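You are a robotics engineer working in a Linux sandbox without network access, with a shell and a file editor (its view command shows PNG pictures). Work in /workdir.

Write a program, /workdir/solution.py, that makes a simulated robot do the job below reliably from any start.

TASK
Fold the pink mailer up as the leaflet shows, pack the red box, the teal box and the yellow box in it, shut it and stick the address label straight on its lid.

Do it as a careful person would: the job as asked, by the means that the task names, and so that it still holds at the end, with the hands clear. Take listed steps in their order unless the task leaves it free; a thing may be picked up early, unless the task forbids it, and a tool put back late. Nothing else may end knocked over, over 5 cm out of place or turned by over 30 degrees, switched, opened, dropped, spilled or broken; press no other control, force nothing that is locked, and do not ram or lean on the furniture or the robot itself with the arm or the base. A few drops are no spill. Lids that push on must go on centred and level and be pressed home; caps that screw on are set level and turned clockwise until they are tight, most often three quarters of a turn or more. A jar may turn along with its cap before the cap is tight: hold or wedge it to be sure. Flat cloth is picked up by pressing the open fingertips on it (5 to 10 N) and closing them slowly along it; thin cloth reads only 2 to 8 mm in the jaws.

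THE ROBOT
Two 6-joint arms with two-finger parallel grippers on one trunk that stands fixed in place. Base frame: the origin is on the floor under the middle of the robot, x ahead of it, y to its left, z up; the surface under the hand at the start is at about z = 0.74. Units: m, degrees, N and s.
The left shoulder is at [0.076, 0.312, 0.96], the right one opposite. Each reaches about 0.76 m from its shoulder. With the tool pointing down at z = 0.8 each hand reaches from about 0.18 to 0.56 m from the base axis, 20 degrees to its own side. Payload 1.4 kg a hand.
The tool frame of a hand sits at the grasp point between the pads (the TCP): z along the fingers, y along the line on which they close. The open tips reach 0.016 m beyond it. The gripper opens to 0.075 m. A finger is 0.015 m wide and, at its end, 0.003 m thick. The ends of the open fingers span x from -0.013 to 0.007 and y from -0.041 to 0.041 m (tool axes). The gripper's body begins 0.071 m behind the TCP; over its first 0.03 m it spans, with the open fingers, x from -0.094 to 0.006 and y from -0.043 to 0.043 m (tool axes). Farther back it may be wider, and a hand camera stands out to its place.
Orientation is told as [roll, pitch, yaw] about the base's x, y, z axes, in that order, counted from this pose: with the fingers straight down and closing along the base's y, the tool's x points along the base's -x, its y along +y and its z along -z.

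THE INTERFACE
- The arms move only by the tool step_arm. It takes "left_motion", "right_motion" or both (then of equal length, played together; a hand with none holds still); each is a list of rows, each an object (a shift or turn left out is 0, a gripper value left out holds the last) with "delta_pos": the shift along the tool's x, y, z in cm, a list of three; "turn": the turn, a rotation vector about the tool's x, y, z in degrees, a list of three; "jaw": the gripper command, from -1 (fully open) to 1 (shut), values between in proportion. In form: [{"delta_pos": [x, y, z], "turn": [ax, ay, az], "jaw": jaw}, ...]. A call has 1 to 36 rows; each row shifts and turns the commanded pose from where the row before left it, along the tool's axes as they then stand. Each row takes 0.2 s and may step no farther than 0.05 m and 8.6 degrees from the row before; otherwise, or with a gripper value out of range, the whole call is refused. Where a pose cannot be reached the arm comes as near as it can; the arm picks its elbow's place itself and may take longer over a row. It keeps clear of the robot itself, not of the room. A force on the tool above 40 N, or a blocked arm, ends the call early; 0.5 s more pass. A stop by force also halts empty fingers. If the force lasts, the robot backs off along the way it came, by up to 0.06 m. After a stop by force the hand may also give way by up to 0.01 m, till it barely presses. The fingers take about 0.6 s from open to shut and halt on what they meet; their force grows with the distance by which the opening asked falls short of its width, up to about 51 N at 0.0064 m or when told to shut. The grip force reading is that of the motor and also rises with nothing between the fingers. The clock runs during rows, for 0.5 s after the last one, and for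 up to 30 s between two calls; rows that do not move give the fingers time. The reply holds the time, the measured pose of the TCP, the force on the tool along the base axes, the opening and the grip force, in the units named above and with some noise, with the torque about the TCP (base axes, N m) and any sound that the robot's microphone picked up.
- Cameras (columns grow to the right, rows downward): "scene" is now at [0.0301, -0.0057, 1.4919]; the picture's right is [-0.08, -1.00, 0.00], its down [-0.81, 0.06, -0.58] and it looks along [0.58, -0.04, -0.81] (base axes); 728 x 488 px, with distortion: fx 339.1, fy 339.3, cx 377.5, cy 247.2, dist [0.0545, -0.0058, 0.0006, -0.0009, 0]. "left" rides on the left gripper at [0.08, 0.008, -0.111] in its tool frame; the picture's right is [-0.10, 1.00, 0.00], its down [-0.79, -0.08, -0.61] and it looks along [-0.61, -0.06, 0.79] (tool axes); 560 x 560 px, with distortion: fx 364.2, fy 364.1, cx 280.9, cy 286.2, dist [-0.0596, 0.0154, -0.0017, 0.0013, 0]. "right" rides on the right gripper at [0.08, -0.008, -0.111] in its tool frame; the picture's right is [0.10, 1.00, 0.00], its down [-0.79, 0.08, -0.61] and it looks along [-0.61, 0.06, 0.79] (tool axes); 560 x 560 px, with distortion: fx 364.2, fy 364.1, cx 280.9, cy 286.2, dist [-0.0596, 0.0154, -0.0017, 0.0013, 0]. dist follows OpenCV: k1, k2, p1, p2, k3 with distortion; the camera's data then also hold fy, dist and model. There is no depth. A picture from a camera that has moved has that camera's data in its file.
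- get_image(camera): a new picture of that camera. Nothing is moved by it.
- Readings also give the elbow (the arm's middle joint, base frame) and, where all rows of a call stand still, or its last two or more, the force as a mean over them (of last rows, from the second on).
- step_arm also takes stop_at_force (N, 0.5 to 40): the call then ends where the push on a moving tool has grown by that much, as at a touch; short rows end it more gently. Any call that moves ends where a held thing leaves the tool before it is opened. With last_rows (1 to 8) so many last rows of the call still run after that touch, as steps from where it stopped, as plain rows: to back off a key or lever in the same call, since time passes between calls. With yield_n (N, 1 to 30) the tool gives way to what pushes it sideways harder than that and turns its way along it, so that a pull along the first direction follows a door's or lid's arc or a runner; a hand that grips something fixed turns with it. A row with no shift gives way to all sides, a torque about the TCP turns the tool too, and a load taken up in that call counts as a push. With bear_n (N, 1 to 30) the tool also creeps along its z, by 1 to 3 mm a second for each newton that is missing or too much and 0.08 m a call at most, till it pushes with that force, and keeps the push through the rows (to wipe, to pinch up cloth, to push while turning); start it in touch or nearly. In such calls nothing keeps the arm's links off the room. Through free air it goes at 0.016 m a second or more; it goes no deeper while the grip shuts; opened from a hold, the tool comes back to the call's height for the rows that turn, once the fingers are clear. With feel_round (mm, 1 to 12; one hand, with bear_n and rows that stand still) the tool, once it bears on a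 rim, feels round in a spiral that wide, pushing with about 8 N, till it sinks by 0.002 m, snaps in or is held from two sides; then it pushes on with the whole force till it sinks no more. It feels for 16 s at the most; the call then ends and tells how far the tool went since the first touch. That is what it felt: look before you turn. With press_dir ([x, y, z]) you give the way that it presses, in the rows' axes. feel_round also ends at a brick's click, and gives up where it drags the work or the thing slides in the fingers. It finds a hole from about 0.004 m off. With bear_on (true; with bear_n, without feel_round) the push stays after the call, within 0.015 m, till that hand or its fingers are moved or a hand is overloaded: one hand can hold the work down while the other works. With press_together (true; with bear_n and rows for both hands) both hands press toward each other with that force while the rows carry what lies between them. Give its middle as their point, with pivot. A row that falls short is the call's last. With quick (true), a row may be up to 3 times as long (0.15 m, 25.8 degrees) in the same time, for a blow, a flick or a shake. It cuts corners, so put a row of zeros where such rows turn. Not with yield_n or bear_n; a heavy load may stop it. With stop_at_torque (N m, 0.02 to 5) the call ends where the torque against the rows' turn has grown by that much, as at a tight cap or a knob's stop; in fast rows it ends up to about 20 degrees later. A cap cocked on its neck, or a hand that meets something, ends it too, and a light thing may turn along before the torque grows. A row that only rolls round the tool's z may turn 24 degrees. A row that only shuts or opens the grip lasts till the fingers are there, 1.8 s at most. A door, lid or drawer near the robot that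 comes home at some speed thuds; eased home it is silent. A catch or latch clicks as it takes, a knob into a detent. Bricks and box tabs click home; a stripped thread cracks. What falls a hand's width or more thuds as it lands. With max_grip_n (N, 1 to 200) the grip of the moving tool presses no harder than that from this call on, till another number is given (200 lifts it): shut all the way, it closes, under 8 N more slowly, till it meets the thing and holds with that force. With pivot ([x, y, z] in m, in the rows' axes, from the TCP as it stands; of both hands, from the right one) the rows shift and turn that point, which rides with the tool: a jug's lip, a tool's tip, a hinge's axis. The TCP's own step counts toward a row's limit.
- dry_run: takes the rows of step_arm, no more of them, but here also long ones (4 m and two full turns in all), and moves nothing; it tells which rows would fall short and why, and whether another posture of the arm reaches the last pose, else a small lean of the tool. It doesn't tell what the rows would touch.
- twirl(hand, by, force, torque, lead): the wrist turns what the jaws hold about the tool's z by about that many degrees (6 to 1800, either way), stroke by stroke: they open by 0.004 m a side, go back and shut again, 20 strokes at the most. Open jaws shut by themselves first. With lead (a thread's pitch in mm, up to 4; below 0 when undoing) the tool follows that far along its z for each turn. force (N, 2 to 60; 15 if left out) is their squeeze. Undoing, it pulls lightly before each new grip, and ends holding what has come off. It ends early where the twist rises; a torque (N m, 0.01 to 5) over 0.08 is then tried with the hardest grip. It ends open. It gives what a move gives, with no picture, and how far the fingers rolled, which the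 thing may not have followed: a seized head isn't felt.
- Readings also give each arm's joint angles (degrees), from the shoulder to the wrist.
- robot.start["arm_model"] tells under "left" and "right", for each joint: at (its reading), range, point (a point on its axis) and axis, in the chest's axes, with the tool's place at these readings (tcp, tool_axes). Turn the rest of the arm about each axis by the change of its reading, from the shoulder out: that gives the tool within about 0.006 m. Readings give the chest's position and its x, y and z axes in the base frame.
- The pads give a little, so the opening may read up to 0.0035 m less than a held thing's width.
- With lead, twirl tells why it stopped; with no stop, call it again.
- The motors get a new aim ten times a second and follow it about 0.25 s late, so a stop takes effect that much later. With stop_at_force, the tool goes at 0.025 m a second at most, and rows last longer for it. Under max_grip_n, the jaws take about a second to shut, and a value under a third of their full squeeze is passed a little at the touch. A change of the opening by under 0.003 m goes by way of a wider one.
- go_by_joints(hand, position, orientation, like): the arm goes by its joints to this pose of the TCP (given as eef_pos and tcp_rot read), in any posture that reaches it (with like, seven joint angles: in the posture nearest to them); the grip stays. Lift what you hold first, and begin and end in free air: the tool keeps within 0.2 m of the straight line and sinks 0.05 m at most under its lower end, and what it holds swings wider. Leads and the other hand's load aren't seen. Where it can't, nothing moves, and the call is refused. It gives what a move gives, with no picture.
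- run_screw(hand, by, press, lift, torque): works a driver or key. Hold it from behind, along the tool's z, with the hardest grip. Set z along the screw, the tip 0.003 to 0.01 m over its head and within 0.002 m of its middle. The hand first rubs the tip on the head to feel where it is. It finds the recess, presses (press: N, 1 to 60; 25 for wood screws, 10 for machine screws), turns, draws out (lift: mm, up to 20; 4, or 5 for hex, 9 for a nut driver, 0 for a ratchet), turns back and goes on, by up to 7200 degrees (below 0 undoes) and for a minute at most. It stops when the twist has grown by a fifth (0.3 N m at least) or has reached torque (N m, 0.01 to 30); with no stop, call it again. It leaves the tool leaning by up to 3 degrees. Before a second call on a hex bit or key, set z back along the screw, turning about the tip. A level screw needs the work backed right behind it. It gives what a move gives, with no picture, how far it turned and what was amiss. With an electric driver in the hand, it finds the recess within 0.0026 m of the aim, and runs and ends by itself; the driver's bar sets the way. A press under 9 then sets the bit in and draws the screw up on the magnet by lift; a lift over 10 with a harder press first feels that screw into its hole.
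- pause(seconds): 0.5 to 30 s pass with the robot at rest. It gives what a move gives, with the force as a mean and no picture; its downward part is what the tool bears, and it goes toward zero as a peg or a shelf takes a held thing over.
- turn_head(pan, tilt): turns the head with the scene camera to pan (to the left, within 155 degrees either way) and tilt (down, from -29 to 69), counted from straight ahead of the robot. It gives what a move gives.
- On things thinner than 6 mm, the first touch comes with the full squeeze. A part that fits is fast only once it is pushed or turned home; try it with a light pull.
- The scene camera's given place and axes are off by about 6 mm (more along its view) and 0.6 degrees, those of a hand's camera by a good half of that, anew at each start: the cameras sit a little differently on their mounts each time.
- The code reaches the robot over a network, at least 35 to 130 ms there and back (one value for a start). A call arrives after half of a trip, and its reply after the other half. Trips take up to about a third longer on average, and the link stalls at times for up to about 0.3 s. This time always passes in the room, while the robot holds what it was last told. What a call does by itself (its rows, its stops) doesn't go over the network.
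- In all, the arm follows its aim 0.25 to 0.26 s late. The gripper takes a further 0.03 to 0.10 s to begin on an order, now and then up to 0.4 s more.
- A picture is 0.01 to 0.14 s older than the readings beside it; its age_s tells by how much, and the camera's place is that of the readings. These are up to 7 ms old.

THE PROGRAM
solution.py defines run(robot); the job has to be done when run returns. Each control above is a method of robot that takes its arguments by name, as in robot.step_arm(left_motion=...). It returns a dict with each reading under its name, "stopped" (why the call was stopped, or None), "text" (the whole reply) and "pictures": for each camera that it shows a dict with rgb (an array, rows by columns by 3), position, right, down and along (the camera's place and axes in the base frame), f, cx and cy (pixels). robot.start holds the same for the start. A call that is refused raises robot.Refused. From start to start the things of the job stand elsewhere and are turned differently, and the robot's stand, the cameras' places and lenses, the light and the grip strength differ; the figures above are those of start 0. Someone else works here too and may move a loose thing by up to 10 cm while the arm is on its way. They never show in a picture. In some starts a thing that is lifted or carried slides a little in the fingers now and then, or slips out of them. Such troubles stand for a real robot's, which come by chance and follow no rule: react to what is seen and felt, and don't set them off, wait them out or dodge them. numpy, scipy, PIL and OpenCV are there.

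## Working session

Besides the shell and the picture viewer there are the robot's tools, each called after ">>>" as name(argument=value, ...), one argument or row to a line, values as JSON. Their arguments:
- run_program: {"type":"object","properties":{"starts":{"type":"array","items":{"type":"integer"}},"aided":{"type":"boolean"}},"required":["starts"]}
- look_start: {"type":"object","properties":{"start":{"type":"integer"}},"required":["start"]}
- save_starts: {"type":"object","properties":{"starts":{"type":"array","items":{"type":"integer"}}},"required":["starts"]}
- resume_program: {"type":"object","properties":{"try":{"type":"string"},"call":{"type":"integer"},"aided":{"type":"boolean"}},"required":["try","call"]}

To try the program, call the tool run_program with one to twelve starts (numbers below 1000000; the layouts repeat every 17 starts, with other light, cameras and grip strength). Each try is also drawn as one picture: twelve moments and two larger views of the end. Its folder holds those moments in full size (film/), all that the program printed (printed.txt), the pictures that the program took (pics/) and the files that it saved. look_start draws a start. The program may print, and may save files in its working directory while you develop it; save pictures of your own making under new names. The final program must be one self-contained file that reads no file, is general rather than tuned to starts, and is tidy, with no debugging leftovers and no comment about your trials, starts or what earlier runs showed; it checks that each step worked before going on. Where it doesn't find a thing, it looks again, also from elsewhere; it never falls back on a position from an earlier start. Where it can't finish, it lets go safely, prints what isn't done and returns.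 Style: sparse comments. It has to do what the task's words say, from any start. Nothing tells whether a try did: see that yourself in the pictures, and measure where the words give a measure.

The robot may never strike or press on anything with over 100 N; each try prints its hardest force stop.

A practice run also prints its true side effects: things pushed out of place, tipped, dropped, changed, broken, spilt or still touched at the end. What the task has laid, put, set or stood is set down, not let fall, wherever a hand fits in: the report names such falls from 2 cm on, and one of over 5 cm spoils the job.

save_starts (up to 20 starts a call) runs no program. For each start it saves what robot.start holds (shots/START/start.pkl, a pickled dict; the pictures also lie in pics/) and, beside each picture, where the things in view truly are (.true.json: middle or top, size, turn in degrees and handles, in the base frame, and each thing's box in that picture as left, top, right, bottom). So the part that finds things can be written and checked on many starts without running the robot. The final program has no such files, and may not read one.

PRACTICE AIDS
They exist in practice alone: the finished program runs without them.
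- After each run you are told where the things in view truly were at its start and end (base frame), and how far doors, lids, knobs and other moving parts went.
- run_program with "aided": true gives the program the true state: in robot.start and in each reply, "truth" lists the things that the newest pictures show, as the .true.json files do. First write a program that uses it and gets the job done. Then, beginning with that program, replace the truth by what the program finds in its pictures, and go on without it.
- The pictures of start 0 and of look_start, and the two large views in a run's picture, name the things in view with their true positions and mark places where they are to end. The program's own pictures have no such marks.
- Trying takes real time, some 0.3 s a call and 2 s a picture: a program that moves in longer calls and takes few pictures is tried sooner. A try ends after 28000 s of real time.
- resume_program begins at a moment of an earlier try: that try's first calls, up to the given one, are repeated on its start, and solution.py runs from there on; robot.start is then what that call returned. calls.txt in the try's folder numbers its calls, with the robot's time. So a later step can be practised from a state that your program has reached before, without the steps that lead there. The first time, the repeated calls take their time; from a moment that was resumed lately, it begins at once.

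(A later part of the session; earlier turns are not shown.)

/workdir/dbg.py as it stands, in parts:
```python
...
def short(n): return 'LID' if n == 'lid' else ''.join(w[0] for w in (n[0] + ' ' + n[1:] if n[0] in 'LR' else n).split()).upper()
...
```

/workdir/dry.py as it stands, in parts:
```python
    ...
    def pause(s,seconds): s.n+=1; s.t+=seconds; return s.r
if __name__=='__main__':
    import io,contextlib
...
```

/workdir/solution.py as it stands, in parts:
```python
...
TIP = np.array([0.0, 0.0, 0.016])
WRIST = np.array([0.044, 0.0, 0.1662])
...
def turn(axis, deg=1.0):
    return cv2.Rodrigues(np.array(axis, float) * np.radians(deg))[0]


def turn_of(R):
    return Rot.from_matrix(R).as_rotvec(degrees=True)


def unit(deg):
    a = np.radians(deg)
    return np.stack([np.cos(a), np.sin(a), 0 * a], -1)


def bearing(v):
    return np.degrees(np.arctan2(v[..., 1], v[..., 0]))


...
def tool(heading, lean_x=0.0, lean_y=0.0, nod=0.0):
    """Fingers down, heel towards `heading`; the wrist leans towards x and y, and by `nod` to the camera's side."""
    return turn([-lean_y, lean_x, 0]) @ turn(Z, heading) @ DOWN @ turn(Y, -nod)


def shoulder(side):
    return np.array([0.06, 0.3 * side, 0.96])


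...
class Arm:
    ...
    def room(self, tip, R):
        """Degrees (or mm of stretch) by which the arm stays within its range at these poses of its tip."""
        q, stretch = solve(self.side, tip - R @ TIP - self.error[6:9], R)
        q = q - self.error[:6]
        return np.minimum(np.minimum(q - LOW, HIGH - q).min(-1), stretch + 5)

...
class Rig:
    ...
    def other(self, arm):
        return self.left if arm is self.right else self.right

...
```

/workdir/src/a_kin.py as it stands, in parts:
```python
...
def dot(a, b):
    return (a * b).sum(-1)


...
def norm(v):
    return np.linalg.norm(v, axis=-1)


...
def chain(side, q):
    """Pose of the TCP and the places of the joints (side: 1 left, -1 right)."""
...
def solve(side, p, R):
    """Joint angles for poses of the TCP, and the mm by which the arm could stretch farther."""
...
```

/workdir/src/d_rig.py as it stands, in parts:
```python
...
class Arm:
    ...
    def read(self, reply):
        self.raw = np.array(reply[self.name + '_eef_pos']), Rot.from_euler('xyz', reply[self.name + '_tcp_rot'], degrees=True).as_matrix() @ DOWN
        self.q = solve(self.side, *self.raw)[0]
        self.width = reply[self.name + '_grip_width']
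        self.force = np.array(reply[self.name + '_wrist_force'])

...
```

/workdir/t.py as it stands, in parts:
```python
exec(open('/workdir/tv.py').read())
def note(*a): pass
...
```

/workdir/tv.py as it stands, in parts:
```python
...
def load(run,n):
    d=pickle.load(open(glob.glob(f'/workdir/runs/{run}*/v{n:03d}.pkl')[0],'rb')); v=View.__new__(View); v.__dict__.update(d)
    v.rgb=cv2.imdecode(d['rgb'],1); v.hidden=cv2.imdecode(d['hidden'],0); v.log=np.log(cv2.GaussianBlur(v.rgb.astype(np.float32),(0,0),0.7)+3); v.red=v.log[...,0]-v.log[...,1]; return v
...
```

```bash
cd /workdir; for s in 6; do echo "#### $s"; cut -c1-170 runs/084_start$s/log.txt | grep -v "^left it"; done
```

```text
#### 6
!! room left 1 None
cal left 9
cal right 9
== prepare: call 45 t 54.5 view 23 M328,-182,-9 
goal [395 -160 -30] 0 25.2 12
drag [-25 185 0] [-25 -185 0] 25
dragged  l c [108 212 0] d [1 5 0] w 0 F [-6 1 6] | M369,-160,-20 
   look 24 [-29.4 3.1 9.9] 295 1
   ways (np.int64(7), np.int64(0)) 19.96
   look 25 [0.3 1 0.1] F1 69 0.96
squeeze  r c [-83 45 -1] d [-5 -3 -2] w 62.2 F [-1 0 24] | M367,-159,-19 
rolled   r c [-57 45 0] d [3 -1 -2] w 54.6 F [-2 0 20] | M368,-159,-20 FW9
   ways (np.int64(7), np.int64(0)) 19.86
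   look 26 [-0.9 1.4 -0.1] F8 67 0.96
squeeze  r c [-83 45 -1] d [-5 -1 -2] w 60.5 F [-3 0 24] | M367,-158,-19 FW9
rolled   r c [-58 45 0] d [2 1 -1] w 57.6 F [-2 -1 19] | M367,-159,-19 FW47
goal [380 -160 -40] 1.13 22.31 12
drag [-25 185 0] [25 -185 0] 25
dragged  l c [55 183 0] d [-1 3 0] w 0 F [-5 0 4] | M372,-160,-31 
   look 27 [-11.3 3 8.5] 294 1
goal [380 -160 -40] 5.6 22.31 12
drag [-25 185 0] [25 -185 0] 25
dragged  l c [14 190 0] d [1 4 0] w 0 F [-4 0 3] | M379,-161,-36 
   look 28 [-5 2.3 3.3] 293 1
   ways (np.int64(5), np.int64(20)) 14
press    r c [32 -55 0] d [-1 -1 0] w 0 F [0 -1 13] | M379,-161,-36 FW19
   look 29 [-0.7 1.1 -0.8] F15 54 0.74
sweep    l c [-112 40 5] d [-2 -1 0] w 0 F [-2 0 1] | M379,-161,-36 FW19
sweep    l c [-103 40 18] d [-9 -1 -6] w 0 F [-2 0 -1] | M379,-161,-36 FW24
sweep    l c [-89 40 34] d [-15 -1 -9] w 0 F [-3 0 0] | M379,-161,-36 FW39
sweep    l c [-72 40 45] d [-23 -1 -10] w 0 F [-3 1 0] | M379,-161,-36 FW51
sweep    l c [-52 40 48] d [-18 -1 -3] w 0 F [-4 0 3] | M379,-161,-36 FW78
sweep    l c [-32 40 42] d [-15 -2 -6] w 0 F [-5 0 2] | M379,-161,-36 FW104
sweep    l c [-19 40 31] d [-12 -3 -3] w 0 F [-2 -1 1] | M379,-161,-36 FW130
sweep    l c [-11 40 18] d [-14 -3 4] w 0 F [-8 1 4] | M379,-161,-36 FW142 LFE-6 RFE-6
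insist   l c [-11 40 18] d [-13 -3 3] w 0 F [-5 0 3] | M379,-161,-36 FW144 LFE-12 RFE-12
insist   l c [-11 40 18] d [-13 -2 2] w 0 F [-3 -1 5] | M379,-161,-36 FW145 LFE-14 RFE-14
insist   l c [-11 40 18] d [-12 -2 1] w 0 F [-4 0 7] | M379,-161,-36 FW147 LFE-18 RFE-18
back     l c [-106 40 90] d [1 0 1] w 0 F [2 0 0] | M379,-161,-36 FW80 LFE-4 RFE-4
   look 30 [1.2 -1.1 0.6] LFE-4 RFE-5 341 1
== front_wall: call 101 t 151.7 view 30 M379,-161,-36 FW80 RFE-4
goal [425 -60 -80] -5.61 32.64 12
carry right [-58 -45 0] 1 (0, 0, 100, (90, 0, 0), 0.05) 25
   look 31 [-4.7 2.1 -0.9] 62 0.63
led      r c [-89 114 34] d [0 1 2] w 1.2 F [0 -3 1] | M430,-60,-79/2 LFE-4 RFE-4
   look 32 [1.2 2.6 0] 315 0.7
   ways (np.int64(6), np.int64(0)) 32.38
   look 33 [7.3 -0.4 0.2] F-0 53 0.95
squeeze  r c [249 35 -1] d [3 0 -2] w 59.3 F [2 1 25] | M430,-62,-80 
rolled   r c [223 35 0] d [-5 0 -5] w 45.2 F [0 -3 19] | M430,-62,-80 
   ways (np.int64(6), np.int64(0)) 30.13
   look 34 [0.2 -6.1 -0.9] F-0 60 0.97
squeeze  r c [249 35 -1] d [4 -1 -2] w 57 F [3 0 24] | M430,-68,-80 
rolled   r c [225 35 0] d [0 -2 -1] w 53.2 F [1 -1 19] | M430,-67,-80 TF37
== tuck_flap: call 125 t 197.8 view 34 M430,-67,-80 TF14
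   ways (np.int64(6), np.int64(2)) 11.28
press    l c [-5 -55 0] d [-3 1 0] w 0 F [-2 -1 17] | M430,-67,-80 FW79 RFE-4 TF14
   look 35 [1.6 1 -0.1] F13 99 0.85
scoop    r c [222 0 97] d [5 3 -3] w 36.2 F [1 2 0] | M430,-67,-80 BW14 FW79 LID12 RFE-4 TF23
grip     r c [232 0 91] d [-1 2 2] w 1 F [-1 0 0] | M430,-68,-81 BW13 FW79 LID12 RFE-4 TF39
off      r c [176 0 225] d [2 1 -3] w 29.9 F [0 -3 -1] | M431,-69,-81 BW37 FW79 LFE-4 RFE-4 TF3
   look 36 [-7.7 -3.8 -0.2] B36 LID1 F8 201 0.84
behind   r c [235 1 15] d [0 0 0] w 0 F [1 0 1] | M431,-69,-81 BW37 FW79 RFE-4 TF3
up       r c [74 0 45] d [3 -1 -8] w 0 F [0 3 -1] | M431,-69,-81 BW74 FW79 LID3 RFE-4
up       r c [18 0 29] d [27 -2 -8] w 0 F [7 -1 3] | M431,-69,-81 BW110 FW79 LID-13 RFE-4
gone     l c [-145 -55 110] d [3 1 2] w 0 F [1 1 -1] | M414,9,-85/1 BW77 FW78 LID2 RFE-4
insist   r c [9 0 12] d [11 -5 -12] w 0 F [2 -1 9] | M412,15,-87 BW74 FW78 LID2 RFE-4
back     r c [176 0 140] d [1 -1 -5] w 0 F [-1 -1 -1] | M412,15,-87 BW46 FW78 RFE-4 TF2
   look 37 [-18.2 83.4 -6.8] B49 LID-4 F5 LBE2 RBE-3 227 0.74
== back_wall: call 150 t 237.6 view 37 M412,15,-87 FW78 RFE-4 TF2
goal [380 -140 0] -99 10.71 12
carry right [-58 -45 0] 1 (0, 0, 100, (90, 0, -25), 0.05) 25
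   look 38 [4.7 5.2 -2.1] B48 LID-1 F5 70 0.59
led      r c [207 -92 34] d [-2 0 1] w 1 F [-1 -1 0] | M384,-146,0/3 BW42 FW87 LFE-3 RFE-4
   look 39 [-0.2 -3.4 -0.2] B45 LID-3 F5 339 0.99
   ways (np.int64(0), np.int64(4)) 10.71
   look 40 [-5.5 -1 -1.1] B45 LID-1 F5 67 0.63
take     r c [-58 -55 32] d [2 1 1] w 1.4 F [1 -1 1] | M381,-148,-1 BW42 LFE-3 RFE-4
   look 41 [-6.4 3.7 1.7] B44 LID-1 F5 22 0.14
ear      l c [38 54 7] d [1 -2 2] w 0 F [0 1 1] | M379,-148,-1 BW43 LFE-3 RFE-4
back     l c [15 150 85] d [0 -3 2] w 0 F [0 -2 -2] | M379,-148,-1 LFE-3 RFE-4
ear      l c [-35 57 34] d [-2 0 -1] w 0 F [-1 3 0] | M379,-148,-1 BW43 LFE160 RFE-4
back     l c [-28 125 100] d [0 -1 -2] w 0 F [0 -1 -2] | M379,-147,-1 LFE81 RFE-4
   look 42 [1.2 -0.7 -0.6] B42 LID-1 F5 LBE14 LFE78 331 0.99
== ears_l: call 174 t 291.4 view 42 M379,-147,-1 FW80 RFE-4
   ways (np.int64(1), np.int64(0)) 10.71
   look 43 [-6.9 -5.3 1.4] B42 LID-0 F5 79 0.61
take     l c [-58 55 32] d [-1 1 -2] w 1.4 F [0 3 1] | M374,-146,1 BW42 LFE81 RFE-4
   look 44 [6.6 5.6 0.4] B45 LID-4 F2 107 0.63
ear      r c [38 -54 7] d [-1 -1 -1] w 0 F [-2 -2 1] | M374,-145,1 BW13 LFE81 RBE63 RFE-4
back     r c [15 -150 85] d [0 0 0] w 0 F [0 0 0] | M374,-146,1 LFE81 RBE33 RFE-4
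ear      r c [-35 -57 34] d [0 -2 0] w 0 F [-2 -1 0] | M374,-146,1 BW22 LFE81 RBE33 RFE152
back     r c [-28 -125 100] d [1 -2 -1] w 0 F [1 0 -1] | M374,-146,1 LFE81 RBE33 RFE76
   look 45 [20.7 4.2 -0.6] B-4 LID-5 F3 RBE71 RFE78 200 0.62
   look 46 [20.8 3.5 -0.5] B-4 LID-5 F3 RBE71 RFE78 203 0.63
TROUBLE the mailer is out of sight or out of shape M378,-143,0/24 FW79 RBE33 RFE76
```

```bash
cd /workdir; ls runs/075*; sed -n '/^def run/,$p' runs/075*/solution.py | head -60; head -c 1500 runs/075*/printed.txt; grep sweep runs/084_start4/log.txt runs/084_start5/log.txt | cut -d: -f2
```

```text
calls.txt
film
film.png
guard.pkl
pics
printed.txt
solution.py
def run(robot):
    rig = Rig(robot); rs = np.random.RandomState(1); data = []
    L, Rr = rig.left, rig.right
    def rand(side): return tool(rs.choice([0, 90 * -side, 45 * -side, 90 * -side]), rs.uniform(-25, 15), side * rs.uniform(-10, 30), rs.uniform(0, 40))
    for k in range(12):
        try:
            rig.move({L: [(np.array([0.3, 0.33, 0.92]), tool(0), 0.0)]}, speed=0.2, spin=38)
            rig.move({Rr: [(np.array([rs.uniform(0.3, 0.38), rs.uniform(-0.06, 0.02), rs.uniform(0.86, 0.9)]), rand(-1), 0.0)]}, speed=0.2, spin=38)
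        except Stop as e:
            print('stop', e); continue
        for j in range(25):
            R1 = rand(1); goal = Rr.sent[0] + rs.uniform([-0.16, -0.06, -0.1], [0.12, 0.02, 0.08]); start = goal + [0, 0.3, 0]
            p0, R0 = L.sent
            rows = [{'delta_pos': (R0.T @ (start - p0) * 100).tolist(), 'turn': turn_of(R0.T @ R1).tolist()}] + [{'delta_pos': (R1.T @ [0, -1, 0]).tolist()}] * 35
            try: r = robot.dry_run(left_motion=rows)
            except robot.Refused as e: print(e); continue
            data.append((start, R1, Rr.sent, Rr.raw, r['text']))
    pickle.dump(data, open('guard.pkl', 'wb')); print(len(data), data[0][4][:600])
300 left hand would fall short: row 23, 24, 25, 26, 27, 28, 29, 30, 31, 32, 33, 34, 35, 36 (row 23: the arm would meet the other arm; short by 0.008 m and 0.0 degrees; another posture of the arm reaches the last pose)
sweep    r c [-112 -40 5] d [-2 -1 -1] w 0 F [-2 0 1] | M389,-22,20 FW14
sweep    r c [-103 -40 18] d [-7 -1 -3] w 0 F [-1 1 -2] | M389,-22,20 FW24
sweep    r c [-90 -40 34] d [-14 -1 -6] w 0 F [-3 0 -3] | M389,-22,20 FW37
sweep    r c [-72 -40 45] d [-25 -1 -10] w 0 F [-4 -1 1] | M389,-22,20 FW46
sweep    r c [-52 -40 48] d [-42 -4 -13] w 0 F [-7 -1 4] | M392,-21,21 FW45
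sweep    r c [-32 -40 42] d [-61 -8 -21] w 0 F [-9 -3 3] | M399,-19,24 FW29
sweep    r c [-19 -40 31] d [-69 -13 -24] w 0 F [-9 -3 4] | M408,-15,27 FW15
sweep    r c [-11 -40 18] d [-74 -14 -20] w 0 F [-12 -4 11] | M410,-14,28 FW6
sweep    l c [-112 40 5] d [-1 1 0] w 0 F [-2 1 0] | M425,-166,-20 FW18
sweep    l c [-103 40 18] d [-6 1 1] w 0 F [-2 1 -1] | M425,-166,-20 FW28
sweep    l c [-90 40 34] d [-13 1 -5] w 0 F [-3 1 0] | M425,-166,-20 FW40
sweep    l c [-72 40 45] d [-20 1 -7] w 0 F [-4 2 1] | M426,-166,-20 FW53
sweep    l c [-52 40 48] d [-15 1 1] w 0 F [-3 1 1] | M426,-166,-20 FW80
sweep    l c [-32 40 42] d [-24 0 0] w 0 F [-4 1 0] | M426,-166,-20 
sweep    l c [-19 40 31] d [-36 0 9] w 0 F [-4 1 0] | M426,-166,-20 
sweep    l c [-12 40 18] d [-37 0 12] w 0 F [-5 1 1] | M426,-166,-20 FW103
```

```bash
cd /workdir; cat > guard.py <<'E'
exec(open('/workdir/tv.py').read())
import collections
def samples(run):
    out=[]
    for start,R1,sent,raw,text in pickle.load(open(glob.glob(f'/workdir/runs/{run}*/guard.pkl')[0],'rb')):
        m=re.search(r'\(row (\d+): (.*?); short by ([\d.]+) m and ([\d.]+)',text)
        if m: out.append((start-Y*(0.01*(int(m[1])-1)-float(m[3])),R1,*sent,m[2],int(m[1]),float(m[4]),float(m[3])))
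    return out
def seg(a,b,c,d):
    t=np.linspace(0,1,15)[:,None,None]; P=a+(b-a)*t; u=np.clip(dot(P-c,d-c)/(dot(d-c,d-c)+1e-12),0,1); return norm(P-c-u[...,None]*(d-c)).min(0)
if __name__=='__main__':
    S=samples('075'); print(collections.Counter(s[4] for s in S)); S=[s for s in S if 'other arm' in s[4] and s[5]>1]
    print(np.round([s[7] for s in S][:40],3), [s[6] for s in S][:40])
    def pts(side,p,R):
        j=chain(side,solve(side,p,R)[0])[2]; return np.vstack([j,[p-R@[0,0,0.166],p-R@[0,0,0.09],p,p+R@[0.08,0,-0.111], p+R@[-0.044,0,-0.09]]])
    A=np.array([pts(1,s[0],s[1]) for s in S]); B=np.array([pts(-1,s[2],s[3]) for s in S])
    segs={'upper':(0,1),'fore':(1,2),'link':(2,3),'w-tcp':(3,6),'motor':(3,8),'hand':(5,6),'cam':(7,7),'w':(3,3),'j2':(2,2)}
    for n,(a,b) in segs.items():
        print(n.ljust(6),' '.join(f'{k}:{np.percentile(seg(A[:,a],A[:,b],B[:,c],B[:,d]),[0,10,50])*1000//1}'.replace('.','') for k,(c,d) in segs.items() if k!='upper'))
E
python3 guard.py
```

```text
Counter({'the arm would meet the other arm': 220, "the arm would meet the robot's body": 34, 'joint 6 at its end (1 is at the shoulder)': 10, 'joint 4 at its end (1 is at the shoulder)': 7, "the arm can't take that pose from this posture": 3})
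[0.008 0.011 0.005 0.005 0.008 0.008 0.011 0.011 0.009 0.004 0.01  0.011 0.011 0.011 0.011 0.009 0.005 0.009 0.007 0.009 0.011 0.008 0.005 0.005 0.004 0.008 0.007 0.009 0.008 0.01  0.009 0.013 0.01
 0.012 0.012 0.004 0.011 0.011 0.011 0.013] [0.0, 0.0, 0.0, 0.0, 0.0, 0.0, 0.0, 0.0, 0.0, 0.0, 0.0, 0.0, 0.0, 0.0, 0.0, 0.0, 0.0, 0.0, 0.0, 0.0, 0.0, 0.0, 0.0, 0.0, 0.0, 0.0, 0.0, 0.0, 0.0, 0.0, 0.0, 0.0, 0.0, 0.0, 0.0, 0.0, 0.0, 0.0, 0.0, 0.0]
upper  fore:[242 309 373] link:[232 309 372] w-tcp:[221 317 379] motor:[216 317 377] hand:[230 354 394] cam:[258 363 455] w:[232 319 380] j2:[242 309 373]
fore   fore:[ 70 159 186] link:[119 148 178] w-tcp:[121 145 181] motor:[106 143 176] hand:[138 166 223] cam:[126 231 288] w:[129 149 185] j2:[119 160 187]
link   fore:[ 70 145 173] link:[119 131 146] w-tcp:[ 96 117 139] motor:[ 92 106 135] hand:[ 96 123 167] cam:[ 53 185 234] w:[120 132 149] j2:[119 145 173]
w-tcp  fore:[106 142 178] link:[ 96 117 139] w-tcp:[ 6 38 94] motor:[ 45  64 105] hand:[ 9 39 93] cam:[ 24 108 178] w:[ 96 117 139] j2:[121 143 178]
motor  fore:[106 135 175] link:[ 93 106 135] w-tcp:[ 31  67 105] motor:[ 42  72 106] hand:[ 34  75 116] cam:[ 12 138 195] w:[ 93 106 135] j2:[109 138 175]
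hand   fore:[140 168 221] link:[ 97 125 168] w-tcp:[ 6 37 93] motor:[ 47  72 117] hand:[ 9 39 93] cam:[ 24 110 183] w:[ 97 125 168] j2:[140 168 222]
cam    fore:[131 216 280] link:[ 90 176 233] w-tcp:[ 17 111 180] motor:[ 64 129 193] hand:[ 17 118 184] cam:[ 98 167 267] w:[ 90 176 233] j2:[131 216 280]
w      fore:[106 145 180] link:[120 131 149] w-tcp:[ 96 117 139] motor:[ 92 106 136] hand:[ 96 123 167] cam:[ 53 185 234] w:[120 132 153] j2:[123 145 180]
j2     fore:[ 70 160 187] link:[119 149 178] w-tcp:[127 146 181] motor:[113 143 176] hand:[138 166 223] cam:[126 234 288] w:[130 149 185] j2:[119 160 188]
```

```bash
cd /workdir; cat > t.py <<'E'
__name__='x'
exec(open('/workdir/guard.py').read())
S=[s for s in samples('075') if 'other arm' in s[4] and s[5]>1]
def pts(side,p,R):
    j=chain(side,solve(side,p,R)[0])[2]; return np.vstack([j,[p]])
A=np.array([pts(1,s[0],s[1]) for s in S]); B=np.array([pts(-1,s[2],s[3]) for s in S])
def d(i,j): return np.minimum(seg(A[:,i],A[:,i+1],B[:,j],B[:,j+1]),seg(B[:,i],B[:,i+1],A[:,j],A[:,j+1]))*1000
F=np.array([d(2,2),d(2,3),d(1,2),d(1,3),d(1,1),d(3,3)]).T
r=np.min(F[:,:4]-[120,96,120,96],1)
print(np.percentile(r,[0,2,10,25,50,75,90,98,100]))
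k=np.argsort(r)
np.set_printoptions(precision=0)
for i in k[::8]: print(round(r[i]),F[i],S[i][7])
E
python3 t.py
```

```text
[-49.5809   1.1408   7.6347  12.844   22.6487  31.5443  50.0932  69.8154  75.6045]
-50 [137. 145.  70. 107.  70. 138.] 0.008
3 [135.  99. 146. 139. 183.  74.] 0.013
6 [140. 102. 150. 144. 192.  89.] 0.007
9 [129. 122. 150. 150. 172.  95.] 0.012
10 [136. 106. 139. 136. 181.  23.] 0.005
12 [132. 119. 157. 158. 166.  75.] 0.013
13 [152. 109. 162. 153. 206. 108.] 0.008
13 [186. 109. 211. 174. 258.  38.] 0.008
16 [136. 125. 153. 153. 185.  80.] 0.011
17 [137. 124. 146. 146. 160.  63.] 0.013
18 [138. 132. 168. 168. 196. 108.] 0.008
20 [140. 116. 169. 166. 192.  50.] 0.005
21 [141. 135. 152. 152. 172.  64.] 0.009
22 [206. 118. 232. 183. 267.  59.] 0.004
23 [143. 143. 150. 150. 167.  95.] 0.012
24 [148. 146. 144. 144. 156. 121.] 0.012
24 [144. 125. 182. 182. 198.  49.] 0.01
25 [155. 121. 161. 154. 198.  40.] 0.011
26 [146. 124. 168. 167. 183.  35.] 0.011
27 [148. 123. 149. 144. 188.  53.] 0.005
28 [148. 148. 148. 148. 173. 139.] 0.009
33 [183. 129. 196. 181. 201.  89.] 0.004
38 [158. 139. 165. 164. 190. 139.] 0.011
42 [162. 149. 187. 187. 197.  59.] 0.004
45 [216. 141. 230. 198. 233. 103.] 0.004
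51 [171. 168. 201. 201. 212. 156.] 0.005
61 [181. 159. 201. 199. 231. 118.] 0.01
71 [207. 167. 219. 209. 240. 149.] 0.011
```

```bash
cd /workdir; cat src/*.py > solution.py; cat >> solution.py <<'E'
import pickle
def note(*a): pass
def run(robot):
    rig = Rig(robot); rs = np.random.RandomState(int(abs(robot.start['left_eef_pos'][1] * 1e4 + robot.start['right_eef_pos'][0] * 1e5))); data = []
    def pose(arm):
        while True:
            p = rs.uniform([0.2, -0.35, 0.74], [0.58, 0.25, 0.92]); b = bearing(p - shoulder(arm.side))
            R = turn(Z, b) @ tool(rs.uniform(-115, 115), rs.uniform(-50, 20), rs.uniform(-40, 40))
            if arm.room(p, R) > 5: return p, R
    def first(arm, p, R): p0, R0 = arm.raw; return {'delta_pos': (R0.T @ (p - R @ TIP - p0) * 100).tolist(), 'turn': turn_of(R0.T @ R).tolist()}
    while len(data) < 700:
        arm = rig.arms[rs.randint(2)]; other = rig.other(arm); (p, R), (p2, R2) = pose(arm), pose(other)
        body = len(data) % 4 == 0
        if body:
            way = unit(-arm.side * rs.uniform(80, 190)) + Z * rs.uniform(-0.2, 0.2); p2, R2 = np.array([0.2, other.side * 0.55, 0.96]), tool(other.side * 40)
            if p[0] < 0.33: continue
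        else:
            w, w2 = p - R @ (WRIST + TIP), p2 - R2 @ (WRIST + TIP)
            if (w - w2)[1] * arm.side < 0.1 or not 0.24 < norm(w - w2) < 0.33: continue
            way = w2 - w + rs.normal(0, 0.05, 3) * [1, 1, 0.3]
        way /= norm(way); n = 30 if body else 22
        ok = np.cumprod(arm.room(p + way * 0.01 * np.arange(n + 1)[:, None], R) > 2).sum() - 1
        if ok < 14: continue
        rows = {arm.name + '_motion': [first(arm, p, R)] + [{'delta_pos': (R.T @ way).tolist()}] * ok, other.name + '_motion': [first(other, p2, R2)] + [{}] * ok}
        try: r = robot.dry_run(**rows)
        except robot.Refused as e: continue
        data.append((arm.side, p - R @ TIP, R, way, ok, p2 - R2 @ TIP, R2, r['text']))
    pickle.dump(data, open('guard.pkl', 'wb'))
E
```

```text
(no output)
```

>>> run_program(
  starts=[0,1,2,3],
  aided=true,
)

```text
start 0: the program ran to its end; ended at 34 s after 700 calls; force stops 0; side effects: none; picture: runs/085_start0/film.png
truly, at the start (base frame, m): pink mailer middle [0.481, -0.059, 0.741], turned -115.0 degrees; red box middle [0.594, 0.277, 0.759], turned -89.0 degrees; pink mailer inside top [0.485, -0.061, 0.742], turned -115.0 degrees; teal box middle [0.509, 0.276, 0.76], turned -89.0 degrees; yellow box middle [0.424, 0.275, 0.759], turned -89.0 degrees; address label middle [0.445, -0.393, 0.815], turned -78.0 degrees; pink mailer right front ear middle [0.356, -0.125, 0.741], turned to -0.0 degrees (shut 90.0, open 0.0); pink mailer front wall middle [0.403, -0.022, 0.741], turned to 0.0 degrees (shut 90.0, open 0.0); pink mailer right outer wall middle [0.429, -0.169, 0.741], turned to -0.0 degrees (shut 90.0, open 0.0); pink mailer right wall top middle [0.415, -0.2, 0.741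], turned to 0.0 degrees (shut 90.0, open 0.0); pink mailer right inner wall middle [0.401, -0.229, 0.741], turned to 0.0 degrees (shut 90.0, open 0.0); pink mailer right back ear middle [0.51, -0.198, 0.741], turned to 0.0 degrees (shut 90.0, open 0.0); pink mailer left front ear middle [0.452, 0.08, 0.741], turned to -0.0 degrees (shut 90.0, open 0.0); pink mailer back wall middle [0.56, -0.096, 0.741], turned to -0.0 degrees (shut 90.0, open 0.0); pink mailer left outer wall middle [0.533, 0.051, 0.741], turned to -0.0 degrees (shut 90.0, open 0.0); pink mailer left wall top middle [0.548, 0.081, 0.741], turned to 0.0 degrees (shut 90.0, open 0.0)
truly, at the end (base frame, m): pink mailer middle [0.481, -0.059, 0.741], turned -115.0 degrees; red box middle [0.594, 0.277, 0.759], turned -89.0 degrees; pink mailer inside top [0.485, -0.061, 0.742], turned -115.0 degrees; teal box middle [0.509, 0.276, 0.76], turned -89.0 degrees; yellow box middle [0.424, 0.275, 0.759], turned -89.0 degrees; address label middle [0.445, -0.393, 0.815], turned -78.0 degrees; pink mailer right front ear middle [0.356, -0.125, 0.741], turned to -0.0 degrees (shut 90.0, open 0.0); pink mailer front wall middle [0.403, -0.022, 0.741], turned to 0.0 degrees (shut 90.0, open 0.0); pink mailer right outer wall middle [0.429, -0.169, 0.741], turned to -0.0 degrees (shut 90.0, open 0.0); pink mailer right wall top middle [0.415, -0.2, 0.741], turned to 0.0 degrees (shut 90.0, open 0.0); pink mailer right inner wall middle [0.401, -0.229, 0.741], turned to 0.0 degrees (shut 90.0, open 0.0); pink mailer right back ear middle [0.51, -0.198, 0.741], turned to 0.0 degrees (shut 90.0, open 0.0); pink mailer left front ear middle [0.452, 0.08, 0.741], turned to -0.0 degrees (shut 90.0, open 0.0); pink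 mailer back wall middle [0.56, -0.096, 0.741], turned to -0.0 degrees (shut 90.0, open 0.0); pink mailer left outer wall middle [0.533, 0.051, 0.741], turned to -0.0 degrees (shut 90.0, open 0.0); pink mailer left wall top middle [0.548, 0.081, 0.741], turned to 0.0 degrees (shut 90.0, open 0.0)
truly, parts that move: pink mailer right front ear turns from 90 (shut) to 0 (open) degrees: -0 at the start, -0 to -0 on the way, -0 at the end; pink mailer front wall turns from 90 (shut) to 0 (open) degrees: 0 at the start, 0 to 0 on the way, 0 at the end; pink mailer right outer wall turns from 90 (shut) to 0 (open) degrees: -0 at the start, -0 to -0 on the way, -0 at the end; pink mailer right wall top turns from 90 (shut) to 0 (open) degrees: 0 at the start, 0 to 0 on the way, 0 at the end; pink mailer right inner wall turns from 90 (shut) to 0 (open) degrees: 0 at the start, 0 to 0 on the way, 0 at the end; pink mailer right back ear turns from 90 (shut) to 0 (open) degrees: 0 at the start, 0 to 0 on the way, 0 at the end; pink mailer left front ear turns from 90 (shut) to 0 (open) degrees: -0 at the start, -0 to -0 on the way, -0 at the end; pink mailer back wall turns from 90 (shut) to 0 (open) degrees: -0 at the start, -0 to -0 on the way, -0 at the end

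start 1: the program ran to its end; ended at 64 s after 700 calls; force stops 0; side effects: none; picture: runs/085_start1/film.png
truly, at the start (base frame, m): pink mailer middle [0.379, -0.101, 0.741], turned -126.0 degrees; red box middle [0.489, 0.211, 0.759], turned -87.0 degrees; pink mailer inside top [0.382, -0.103, 0.742], turned -126.0 degrees; teal box middle [0.404, 0.207, 0.76], turned -87.0 degrees; yellow box middle [0.319, 0.203, 0.759], turned -87.0 degrees; address label middle [0.387, -0.503, 0.815], turned -103.0 degrees; pink mailer right outer wall middle [0.306, -0.199, 0.741], turned to -0.0 degrees (shut 90.0, open 0.0); pink mailer right back ear middle [0.38, -0.242, 0.741], turned to 0.0 degrees (shut 90.0, open 0.0); pink mailer right wall top middle [0.286, -0.225, 0.741], turned to 0.0 degrees (shut 90.0, open 0.0); pink mailer back wall middle [0.449, -0.152, 0.741], turned to -0.0 degrees (shut 90.0, open 0.0); pink mailer right inner wall middle [0.267, -0.252, 0.741], turned to 0.0 degrees (shut 90.0, open 0.0); pink mailer right front ear middle [0.243, -0.141, 0.741], turned to -0.0 degrees (shut 90.0, open 0.0); pink mailer front wall middle [0.309, -0.049, 0.741], turned to 0.0 degrees (shut 90.0, open 0.0); purple gift board middle [0.404, 0.207, 0.745], turned -87.0 degrees; pink mailer right lid wing middle [0.456, -0.289, 0.741], turned to 0.0 degrees (shut 90.0, open 0.0); pink mailer left front ear middle [0.377, 0.041, 0.741], turned to -0.0 degrees (shut 90.0, open 0.0)
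truly, at the end (base frame, m): pink mailer middle [0.379, -0.101, 0.741], turned -126.0 degrees; red box middle [0.489, 0.211, 0.759], turned -87.0 degrees; pink mailer inside top [0.382, -0.103, 0.742], turned -126.0 degrees; teal box middle [0.404, 0.207, 0.76], turned -87.0 degrees; yellow box middle [0.319, 0.203, 0.759], turned -87.0 degrees; address label middle [0.387, -0.503, 0.815], turned -103.0 degrees; pink mailer right outer wall middle [0.306, -0.199, 0.741], turned to -0.0 degrees (shut 90.0, open 0.0); pink mailer right back ear middle [0.38, -0.242, 0.741], turned to 0.0 degrees (shut 90.0, open 0.0); pink mailer right wall top middle [0.286, -0.225, 0.741], turned to 0.0 degrees (shut 90.0, open 0.0); pink mailer back wall middle [0.449, -0.152, 0.741], turned to -0.0 degrees (shut 90.0, open 0.0); pink mailer right inner wall middle [0.267, -0.252, 0.741], turned to 0.0 degrees (shut 90.0, open 0.0); pink mailer right front ear middle [0.243, -0.141, 0.741], turned to -0.0 degrees (shut 90.0, open 0.0); pink mailer front wall middle [0.309, -0.049, 0.741], turned to 0.0 degrees (shut 90.0, open 0.0); purple gift board middle [0.404, 0.207, 0.745], turned -87.0 degrees; pink mailer right lid wing middle [0.456, -0.289, 0.741], turned to 0.0 degrees (shut 90.0, open 0.0); pink mailer left front ear middle [0.377, 0.041, 0.741], turned to -0.0 degrees (shut 90.0, open 0.0)
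truly, parts that move: pink mailer right outer wall turns from 90 (shut) to 0 (open) degrees: -0 at the start, -0 to -0 on the way, -0 at the end; pink mailer right back ear turns from 90 (shut) to 0 (open) degrees: 0 at the start, 0 to 0 on the way, 0 at the end; pink mailer right wall top turns from 90 (shut) to 0 (open) degrees: 0 at the start, 0 to 0 on the way, 0 at the end; pink mailer back wall turns from 90 (shut) to 0 (open) degrees: -0 at the start, -0 to -0 on the way, -0 at the end; pink mailer right inner wall turns from 90 (shut) to 0 (open) degrees: 0 at the start, 0 to 0 on the way, 0 at the end; pink mailer right front ear turns from 90 (shut) to 0 (open) degrees: -0 at the start, -0 to -0 on the way, -0 at the end; pink mailer front wall turns from 90 (shut) to 0 (open) degrees: 0 at the start, 0 to 0 on the way, 0 at the end; pink mailer right lid wing turns from 90 (shut) to 0 (open) degrees: 0 at the start, 0 to 0 on the way, 0 at the end

start 2: the program ran to its end; ended at 36 s after 700 calls; force stops 0; side effects: none; picture: runs/085_start2/film.png
truly, at the start (base frame, m): pink mailer middle [0.495, 0.086, 0.741], turned 170.0 degrees; red box middle [0.375, 0.336, 0.759], turned 79.0 degrees; pink mailer inside top [0.495, 0.083, 0.742], turned 170.0 degrees; teal box middle [0.458, 0.32, 0.76], turned 79.0 degrees; yellow box middle [0.541, 0.303, 0.759], turned 79.0 degrees; address label middle [0.432, -0.351, 0.815], turned -75.0 degrees; purple gift board middle [0.458, 0.32, 0.745], turned 79.0 degrees; pink mailer right front ear middle [0.399, 0.191, 0.741], turned to -0.0 degrees (shut 90.0, open 0.0); pink mailer right lid wing middle [0.36, -0.066, 0.741], turned to 0.0 degrees (shut 90.0, open 0.0);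 pink mailer right back ear middle [0.369, 0.023, 0.741], turned to 0.0 degrees (shut 90.0, open 0.0); pink mailer right inner wall middle [0.31, 0.12, 0.741], turned to 0.0 degrees (shut 90.0, open 0.0); pink mailer right wall top middle [0.343, 0.114, 0.741], turned to 0.0 degrees (shut 90.0, open 0.0); pink mailer right outer wall middle [0.375, 0.108, 0.741], turned to -0.0 degrees (shut 90.0, open 0.0); pink mailer front wall middle [0.511, 0.172, 0.741], turned to 0.0 degrees (shut 90.0, open 0.0); pink mailer lid middle [0.465, -0.084, 0.741], turned to 0.0 degrees (shut 90.0, open 0.0); pink mailer tuck flap middle [0.45, -0.165, 0.741], turned to -0.0 degrees (shut 90.0, open 0.0)
truly, at the end (base frame, m): pink mailer middle [0.495, 0.086, 0.741], turned 170.0 degrees; red box middle [0.375, 0.336, 0.759], turned 79.0 degrees; pink mailer inside top [0.495, 0.083, 0.742], turned 170.0 degrees; teal box middle [0.458, 0.32, 0.76], turned 79.0 degrees; yellow box middle [0.541, 0.303, 0.759], turned 79.0 degrees; address label middle [0.432, -0.351, 0.815], turned -75.0 degrees; purple gift board middle [0.458, 0.32, 0.745], turned 79.0 degrees; pink mailer right front ear middle [0.399, 0.191, 0.741], turned to -0.0 degrees (shut 90.0, open 0.0); pink mailer right lid wing middle [0.36, -0.066, 0.741], turned to 0.0 degrees (shut 90.0, open 0.0); pink mailer right back ear middle [0.369, 0.023, 0.741], turned to 0.0 degrees (shut 90.0, open 0.0); pink mailer right inner wall middle [0.31, 0.12, 0.741], turned to 0.0 degrees (shut 90.0, open 0.0); pink mailer right wall top middle [0.343, 0.114, 0.741], turned to 0.0 degrees (shut 90.0, open 0.0); pink mailer right outer wall middle [0.375, 0.108, 0.741], turned to -0.0 degrees (shut 90.0, open 0.0); pink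 mailer front wall middle [0.511, 0.172, 0.741], turned to 0.0 degrees (shut 90.0, open 0.0); pink mailer lid middle [0.465, -0.084, 0.741], turned to 0.0 degrees (shut 90.0, open 0.0); pink mailer tuck flap middle [0.45, -0.165, 0.741], turned to -0.0 degrees (shut 90.0, open 0.0)
truly, parts that move: pink mailer right front ear turns from 90 (shut) to 0 (open) degrees: -0 at the start, -0 to -0 on the way, -0 at the end; pink mailer right lid wing turns from 90 (shut) to 0 (open) degrees: 0 at the start, 0 to 0 on the way, 0 at the end; pink mailer right back ear turns from 90 (shut) to 0 (open) degrees: 0 at the start, 0 to 0 on the way, 0 at the end; pink mailer right inner wall turns from 90 (shut) to 0 (open) degrees: 0 at the start, 0 to 0 on the way, 0 at the end; pink mailer right wall top turns from 90 (shut) to 0 (open) degrees: 0 at the start, 0 to 0 on the way, 0 at the end; pink mailer right outer wall turns from 90 (shut) to 0 (open) degrees: -0 at the start, -0 to -0 on the way, -0 at the end; pink mailer front wall turns from 90 (shut) to 0 (open) degrees: 0 at the start, 0 to 0 on the way, 0 at the end; pink mailer lid turns from 90 (shut) to 0 (open) degrees: 0 at the start, 0 to 0 on the way, 0 at the end

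start 3: the program ran to its end; ended at 55 s after 700 calls; force stops 0; side effects: none; picture: runs/085_start3/film.png
truly, at the start (base frame, m): pink mailer middle [0.494, -0.256, 0.741], turned 24.0 degrees; red box middle [0.354, 0.074, 0.759], turned 111.0 degrees; pink mailer inside top [0.493, -0.252, 0.742], turned 24.0 degrees; teal box middle [0.433, 0.105, 0.76], turned 111.0 degrees; yellow box middle [0.512, 0.136, 0.759], turned 111.0 degrees; address label middle [0.422, -0.557, 0.815], turned -69.0 degrees; pink mailer left inner wall middle [0.322, -0.332, 0.741], turned to 0.0 degrees (shut 90.0, open 0.0); pink mailer left wall top middle [0.352, -0.319, 0.741], turned to 0.0 degrees (shut 90.0, open 0.0); pink mailer left outer wall middle [0.383, -0.305, 0.741], turned to -0.0 degrees (shut 90.0, open 0.0); pink mailer left back ear middle [0.356, -0.224, 0.741], turned to 0.0 degrees (shut 90.0, open 0.0); pink mailer left front ear middle [0.425, -0.38, 0.741], turned to -0.0 degrees (shut 90.0, open 0.0); pink mailer left lid wing middle [0.327, -0.139, 0.741], turned to 0.0 degrees (shut 90.0, open 0.0); pink mailer back wall middle [0.459, -0.176, 0.741], turned to -0.0 degrees (shut 90.0, open 0.0); pink mailer tuck flap middle [0.391, -0.022, 0.741], turned to -0.0 degrees (shut 90.0, open 0.0); pink mailer front wall middle [0.529, -0.335, 0.741], turned to 0.0 degrees (shut 90.0, open 0.0); purple gift board middle [0.433, 0.105, 0.745], turned 111.0 degrees
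truly, at the end (base frame, m): pink mailer middle [0.494, -0.256, 0.741], turned 24.0 degrees; red box middle [0.354, 0.074, 0.759], turned 111.0 degrees; pink mailer inside top [0.493, -0.252, 0.742], turned 24.0 degrees; teal box middle [0.433, 0.105, 0.76], turned 111.0 degrees; yellow box middle [0.512, 0.136, 0.759], turned 111.0 degrees; address label middle [0.422, -0.557, 0.815], turned -69.0 degrees; pink mailer left inner wall middle [0.322, -0.332, 0.741], turned to 0.0 degrees (shut 90.0, open 0.0); pink mailer left wall top middle [0.352, -0.319, 0.741], turned to 0.0 degrees (shut 90.0, open 0.0); pink mailer left outer wall middle [0.383, -0.305, 0.741], turned to -0.0 degrees (shut 90.0, open 0.0); pink mailer left back ear middle [0.356, -0.224, 0.741], turned to 0.0 degrees (shut 90.0, open 0.0); pink mailer left front ear middle [0.425, -0.38, 0.741], turned to -0.0 degrees (shut 90.0, open 0.0); pink mailer left lid wing middle [0.327, -0.139, 0.741], turned to 0.0 degrees (shut 90.0, open 0.0); pink mailer back wall middle [0.459, -0.176, 0.741], turned to -0.0 degrees (shut 90.0, open 0.0); pink mailer tuck flap middle [0.391, -0.022, 0.741], turned to -0.0 degrees (shut 90.0, open 0.0); pink mailer front wall middle [0.529, -0.335, 0.741], turned to 0.0 degrees (shut 90.0, open 0.0); purple gift board middle [0.433, 0.105, 0.745], turned 111.0 degrees
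truly, parts that move: pink mailer left inner wall turns from 90 (shut) to 0 (open) degrees: 0 at the start, 0 to 0 on the way, 0 at the end; pink mailer left wall top turns from 90 (shut) to 0 (open) degrees: 0 at the start, 0 to 0 on the way, 0 at the end; pink mailer left outer wall turns from 90 (shut) to 0 (open) degrees: -0 at the start, -0 to -0 on the way, -0 at the end; pink mailer left back ear turns from 90 (shut) to 0 (open) degrees: 0 at the start, 0 to 0 on the way, 0 at the end; pink mailer left front ear turns from 90 (shut) to 0 (open) degrees: -0 at the start, -0 to -0 on the way, -0 at the end; pink mailer left lid wing turns from 90 (shut) to 0 (open) degrees: 0 at the start, 0 to 0 on the way, 0 at the end; pink mailer back wall turns from 90 (shut) to 0 (open) degrees: -0 at the start, -0 to -0 on the way, -0 at the end; pink mailer tuck flap turns from 90 (shut) to 0 (open) degrees: -0 at the start, -0 to -0 on the way, -0 at the end
```

```bash
cd /workdir; cat > guard.py <<'E'
exec(open('/workdir/tv.py').read())
import collections
def load_all():
    out=[]
    for f in glob.glob('/workdir/runs/085*/guard.pkl'):
        for side,p,R,way,ok,p2,R2,text in pickle.load(open(f,'rb')):
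            name='left' if side==1 else 'right'
            ms=re.findall(r'(\w+) hand would fall short.*?\(row (\d+): (.*?); short by ([\d.]+) m and ([\d.]+)',text)
            mine=[m for m in ms if m[0]==name]; oth=[m for m in ms if m[0]!=name]
            if oth and (not mine or int(oth[0][1])<int(mine[0][1])): out.append((side,p,R,way,0,p2,R2,'other:'+oth[0][2],int(oth[0][1]))); continue
            if mine: m=mine[0]; out.append((side,p,R,way,0.01*(int(m[1])-1)-float(m[3]),p2,R2,m[2],int(m[1])))
            else: out.append((side,p,R,way,0.01*ok,p2,R2,'free',99))
    return out
def links(side,p,R):
    """frames (origin, axes) of forearm, link, hand; y mirrored so that +y is outward"""
    q=solve(side,p,R)[0]; j=chain(side,q)[2]; u=unit(-side*q[0]); n=np.array([-u[1],u[0],0])*side; out=[]
    for k in range(3):
        x=(j[k+1]-j[k])/norm(j[k+1]-j[k]); out.append((j[k+1],np.array([x,n,np.cross(x,n)*side]).T))
    return out+[(p,R*[1,side,1])]
E
cat > t.py <<'E'
exec(open('/workdir/guard.py').read())
D=load_all(); print(collections.Counter((d[7][:40],d[8]<=2) for d in D).most_common(12))
B=[d for d in D if 'body' in d[7] and d[8]>2]
rows=[]
for side,p,R,way,s,*_ in B:
    p=p+way*s; j=chain(side,solve(side,p,R)[0])[2]*[1,side,1]; rows.append(np.r_[j[1],j[2],j[3],p*[1,side,1]])
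rows=np.array(rows)*1000; np.set_printoptions(precision=0)
for r in rows[np.argsort(rows[:,7])][::8]: print(r)
E
python3 t.py
```

```text
[(('the arm would meet the other arm', False), 1620), (('free', False), 515), (("the arm would meet the robot's body", False), 312), (("the arm would meet the robot's body", True), 163), (("other:the arm would meet the robot's bod", True), 159), (('the arm would meet the other arm', True), 16), (('other:the arm would meet the other arm', True), 6), (('other:joint 4 at its end (1 is at the sh', True), 4), (('joint 4 at its end (1 is at the shoulder', True), 3), (("other:the arm would meet the robot's bod", False), 2)]
[ 127.   40. 1050.  190. -200. 1005.  200. -239.  943.  303. -253.  806.]
[ 120.   60. 1095.  175. -162.  990.  185. -202.  928.  247. -237.  772.]
[ 123.  101. 1144.  187. -100. 1006.  206. -160.  966.  228. -291.  858.]
[ 113.   84. 1129.  159. -102.  965.  170. -145.  906.  268. -176.  768.]
[  99.  133. 1176.  148.  -75. 1043.  160. -126.  990.  206. -242.  872.]
[ 117.  111. 1155.  186. -118. 1076.  185. -113. 1002.  213.  -87.  835.]
[ 150.  105. 1138.  249. -108. 1045.  246. -102.  972.  226.  -65.  805.]
[ 116.  134. 1174.  190.  -86. 1076.  190.  -84. 1002.  222.  -24.  844.]
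[ 150.  123. 1155.  227.  -29.  969.  244.  -64.  906.  206. -183.  789.]
[ 104.  180. 1201.  175.  -12. 1052.  191.  -57.  996.  223. -142.  850.]
[ 159.  123. 1150.  267.  -69. 1028.  252.  -43.  960.  209.   53.  825.]
[ 111.  125. 1168.  156.  -28.  973.  159.  -37.  899.  285.   26.  801.]
[  72.  235. 1220.  111.   20. 1093.  118.  -22. 1032.  193.  -79.  889.]
[ 106.  169. 1196.  169.  -11. 1030.  169.  -10.  956.  233.   55.  810.]
[  95.  178. 1201.  137.   33.  999.  148.   -5.  937.  282.   -1.  828.]
[ 117.  151. 1184.  169.   15.  978.  172.    7.  905.  244.   61.  758.]
[ 125.  165. 1190.  177.   60.  966.  198.   16.  910.  323.  -19.  798.]
[ 144.  178. 1191.  217.   70.  975.  248.   25.  925.  317.  -77.  805.]
[ 131.  171. 1191.  185.   70.  966.  206.   32.  907.  315.  -20.  784.]
[ 151.  121. 1152.  205.   15.  929.  191.   42.  861.  250.  169.  762.]
[ 115.  211. 1210.  185.  100.  995.  216.   50.  949.  250.  -68.  830.]
[ 137.  161. 1184.  166.  109.  939.  193.   60.  891.  242.  -24.  749.]
[ 162.  202. 1194.  312.   59. 1050.  297.   73.  979.  186.   47.  850.]
[ 204.  168. 1157.  321.   61.  961.  299.   81.  893.  279.  179.  753.]
[  65.  288. 1224.  153.   93. 1090.  153.   93. 1016.  209.  161.  868.]
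[ 135.  218. 1208.  261.   80. 1037.  239.  104.  971.  229.  225.  849.]
[ 140.  228. 1209.  254.  126. 1009.  272.  110.  939.  311.  112.  771.]
[ 183.  212. 1189.  333.  106. 1016.  307.  124.  949.  183.  115.  831.]
[  66.  294. 1224.  215.  144. 1086.  219.  140. 1012.  215.  136.  841.]
[  65.  293. 1224.  138.  192. 1004.  167.  151.  950.  247.   55.  832.]
[  67.  293. 1224.  191.  182. 1035.  215.  160.  968.  281.  130.  812.]
[  61.  299. 1223.  153.  202. 1009.  177.  177.  944.  279.  198.  807.]
[  55.  469. 1145.   63.  217. 1148.   63.  194. 1078.  144.  188.  926.]
[  -5.  334. 1207.  160.  248. 1037.  213.  219.  994.  263.  107.  874.]
[ 105.  283. 1222.  206.  246.  995.  241.  233.  930.  203.   77.  869.]
[ -12.  329. 1205.  213.  239. 1135.  198.  245. 1063.  173.  263.  893.]
[-125.  410. 1080.   91.  281. 1095.  130.  258. 1036.  196.  232.  880.]
[  15.  307. 1216.  241.  273. 1109.  225.  276. 1037.  152.  251.  883.]
[ 107.  316. 1222.  233.  359. 1009.  230.  358.  935.  210.  256.  797.]
[  15.  263. 1212.  204.  421. 1156.  203.  419. 1082.  234.  309.  954.]
```

```bash
cd /workdir; cat > t.py <<'E'
exec(open('/workdir/guard.py').read())
D=load_all()
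def pack(items):
    O=np.array([[f[0] for f in links(s,p,R)] for s,p,R in items]); A=np.array([[f[1] for f in links(s,p,R)] for s,p,R in items]); return O*1000,A
bd=[d for d in D if 'other arm' in d[7] and not d[7].startswith('other') and d[8]>2]; fr=[d for d in D if d[7]=='free' or d[7]=="the arm would meet the robot's body" and d[8]>2]
al=bd+fr; nb=len(bd)
a=pack([(d[0],d[1]+d[3]*d[4],d[2]) for d in al]); b=pack([(-d[0],d[5],d[6]) for d in al])
pickle.dump((a,b,nb),open('tmp/g.pkl','wb'))
init=[(1,-190,0,30,40),(1,-120,0,30,40),(1,-60,0,10,45),(1,0,0,0,55),(2,-35,0,0,55),(2,0,0,0,60),(3,-44,0,-166,55),(3,-44,0,-120,45),(3,-44,0,-85,40),(3,0,0,-80,20)]
def gap(x,L):
    S=x.reshape(-1,4); P=[O[:,L]+np.einsum('nkij,kj->nki',A[:,L],S[:,:3]) for O,A in (a,b)]
    return (norm(P[0][:,:,None]-P[1][:,None])-S[:,3][:,None]-S[:,3]).reshape(len(P[0]),-1).min(1)
def res(x,L,x0):
    g=gap(x,L); return np.r_[g[:nb],np.minimum(g[nb:],0),0.02*(x-x0)]
rs=np.random.RandomState(0); best=None
cur=np.array(init,float)
for it in range(14):
    c=cur.copy()
    if it:
        k=rs.randint(len(c)); c[k]=[(l:=rs.choice([1,2,3,3])),*( {1:[-80,0,10],2:[-20,0,0],3:[-30,0,-120]}[l]+rs.normal(0,35,3)),40]
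    L=c[:,0].astype(int); x0=c[:,1:].ravel(); r=least_squares(res,x0,args=(L,x0),loss='soft_l1',f_scale=3,max_nfev=25)
    if best is None or r.cost<best: best=r.cost; cur=np.c_[L,r.x.reshape(-1,4)]; print(it,round(best),np.percentile(gap(r.x,L)[:nb],[1,10,50,90,99,100]).round(1),flush=True)
print(cur.round().astype(int).tolist())
E
time python3 t.py
```

```text
0 25989 [-20.9  -6.6  -0.1  13.9  53.5  89.9]
1 25637 [-20.9  -6.9   0.   13.4  52.6  94. ]
3 20304 [-14.7  -6.7  -0.1  10.   44.2  75.2]
4 19511 [-15.9  -7.2   0.1   9.1  43.2  74.2]
6 17567 [-15.2  -6.9  -0.    8.5  36.3  62.9]
9 17382 [-15.1  -6.8   0.    8.7  36.8  56. ]
12 17113 [-15.5  -6.8   0.1   8.6  34.5  54.1]
[[1, -319, 53, -251, 109], [2, -71, -2, 0, 52], [3, -37, 20, 35, 16], [3, 4, -15, -62, 10], [2, -1, 1, 62, 39], [1, 179, 37, 116, -17], [3, -44, 0, -158, 36], [3, -4, -62, -47, 10], [3, -81, -50, -60, 15], [3, 89, 9, -119, 13]]
real	1m36.677s
user	1m45.215s
sys	0m22.291s
```

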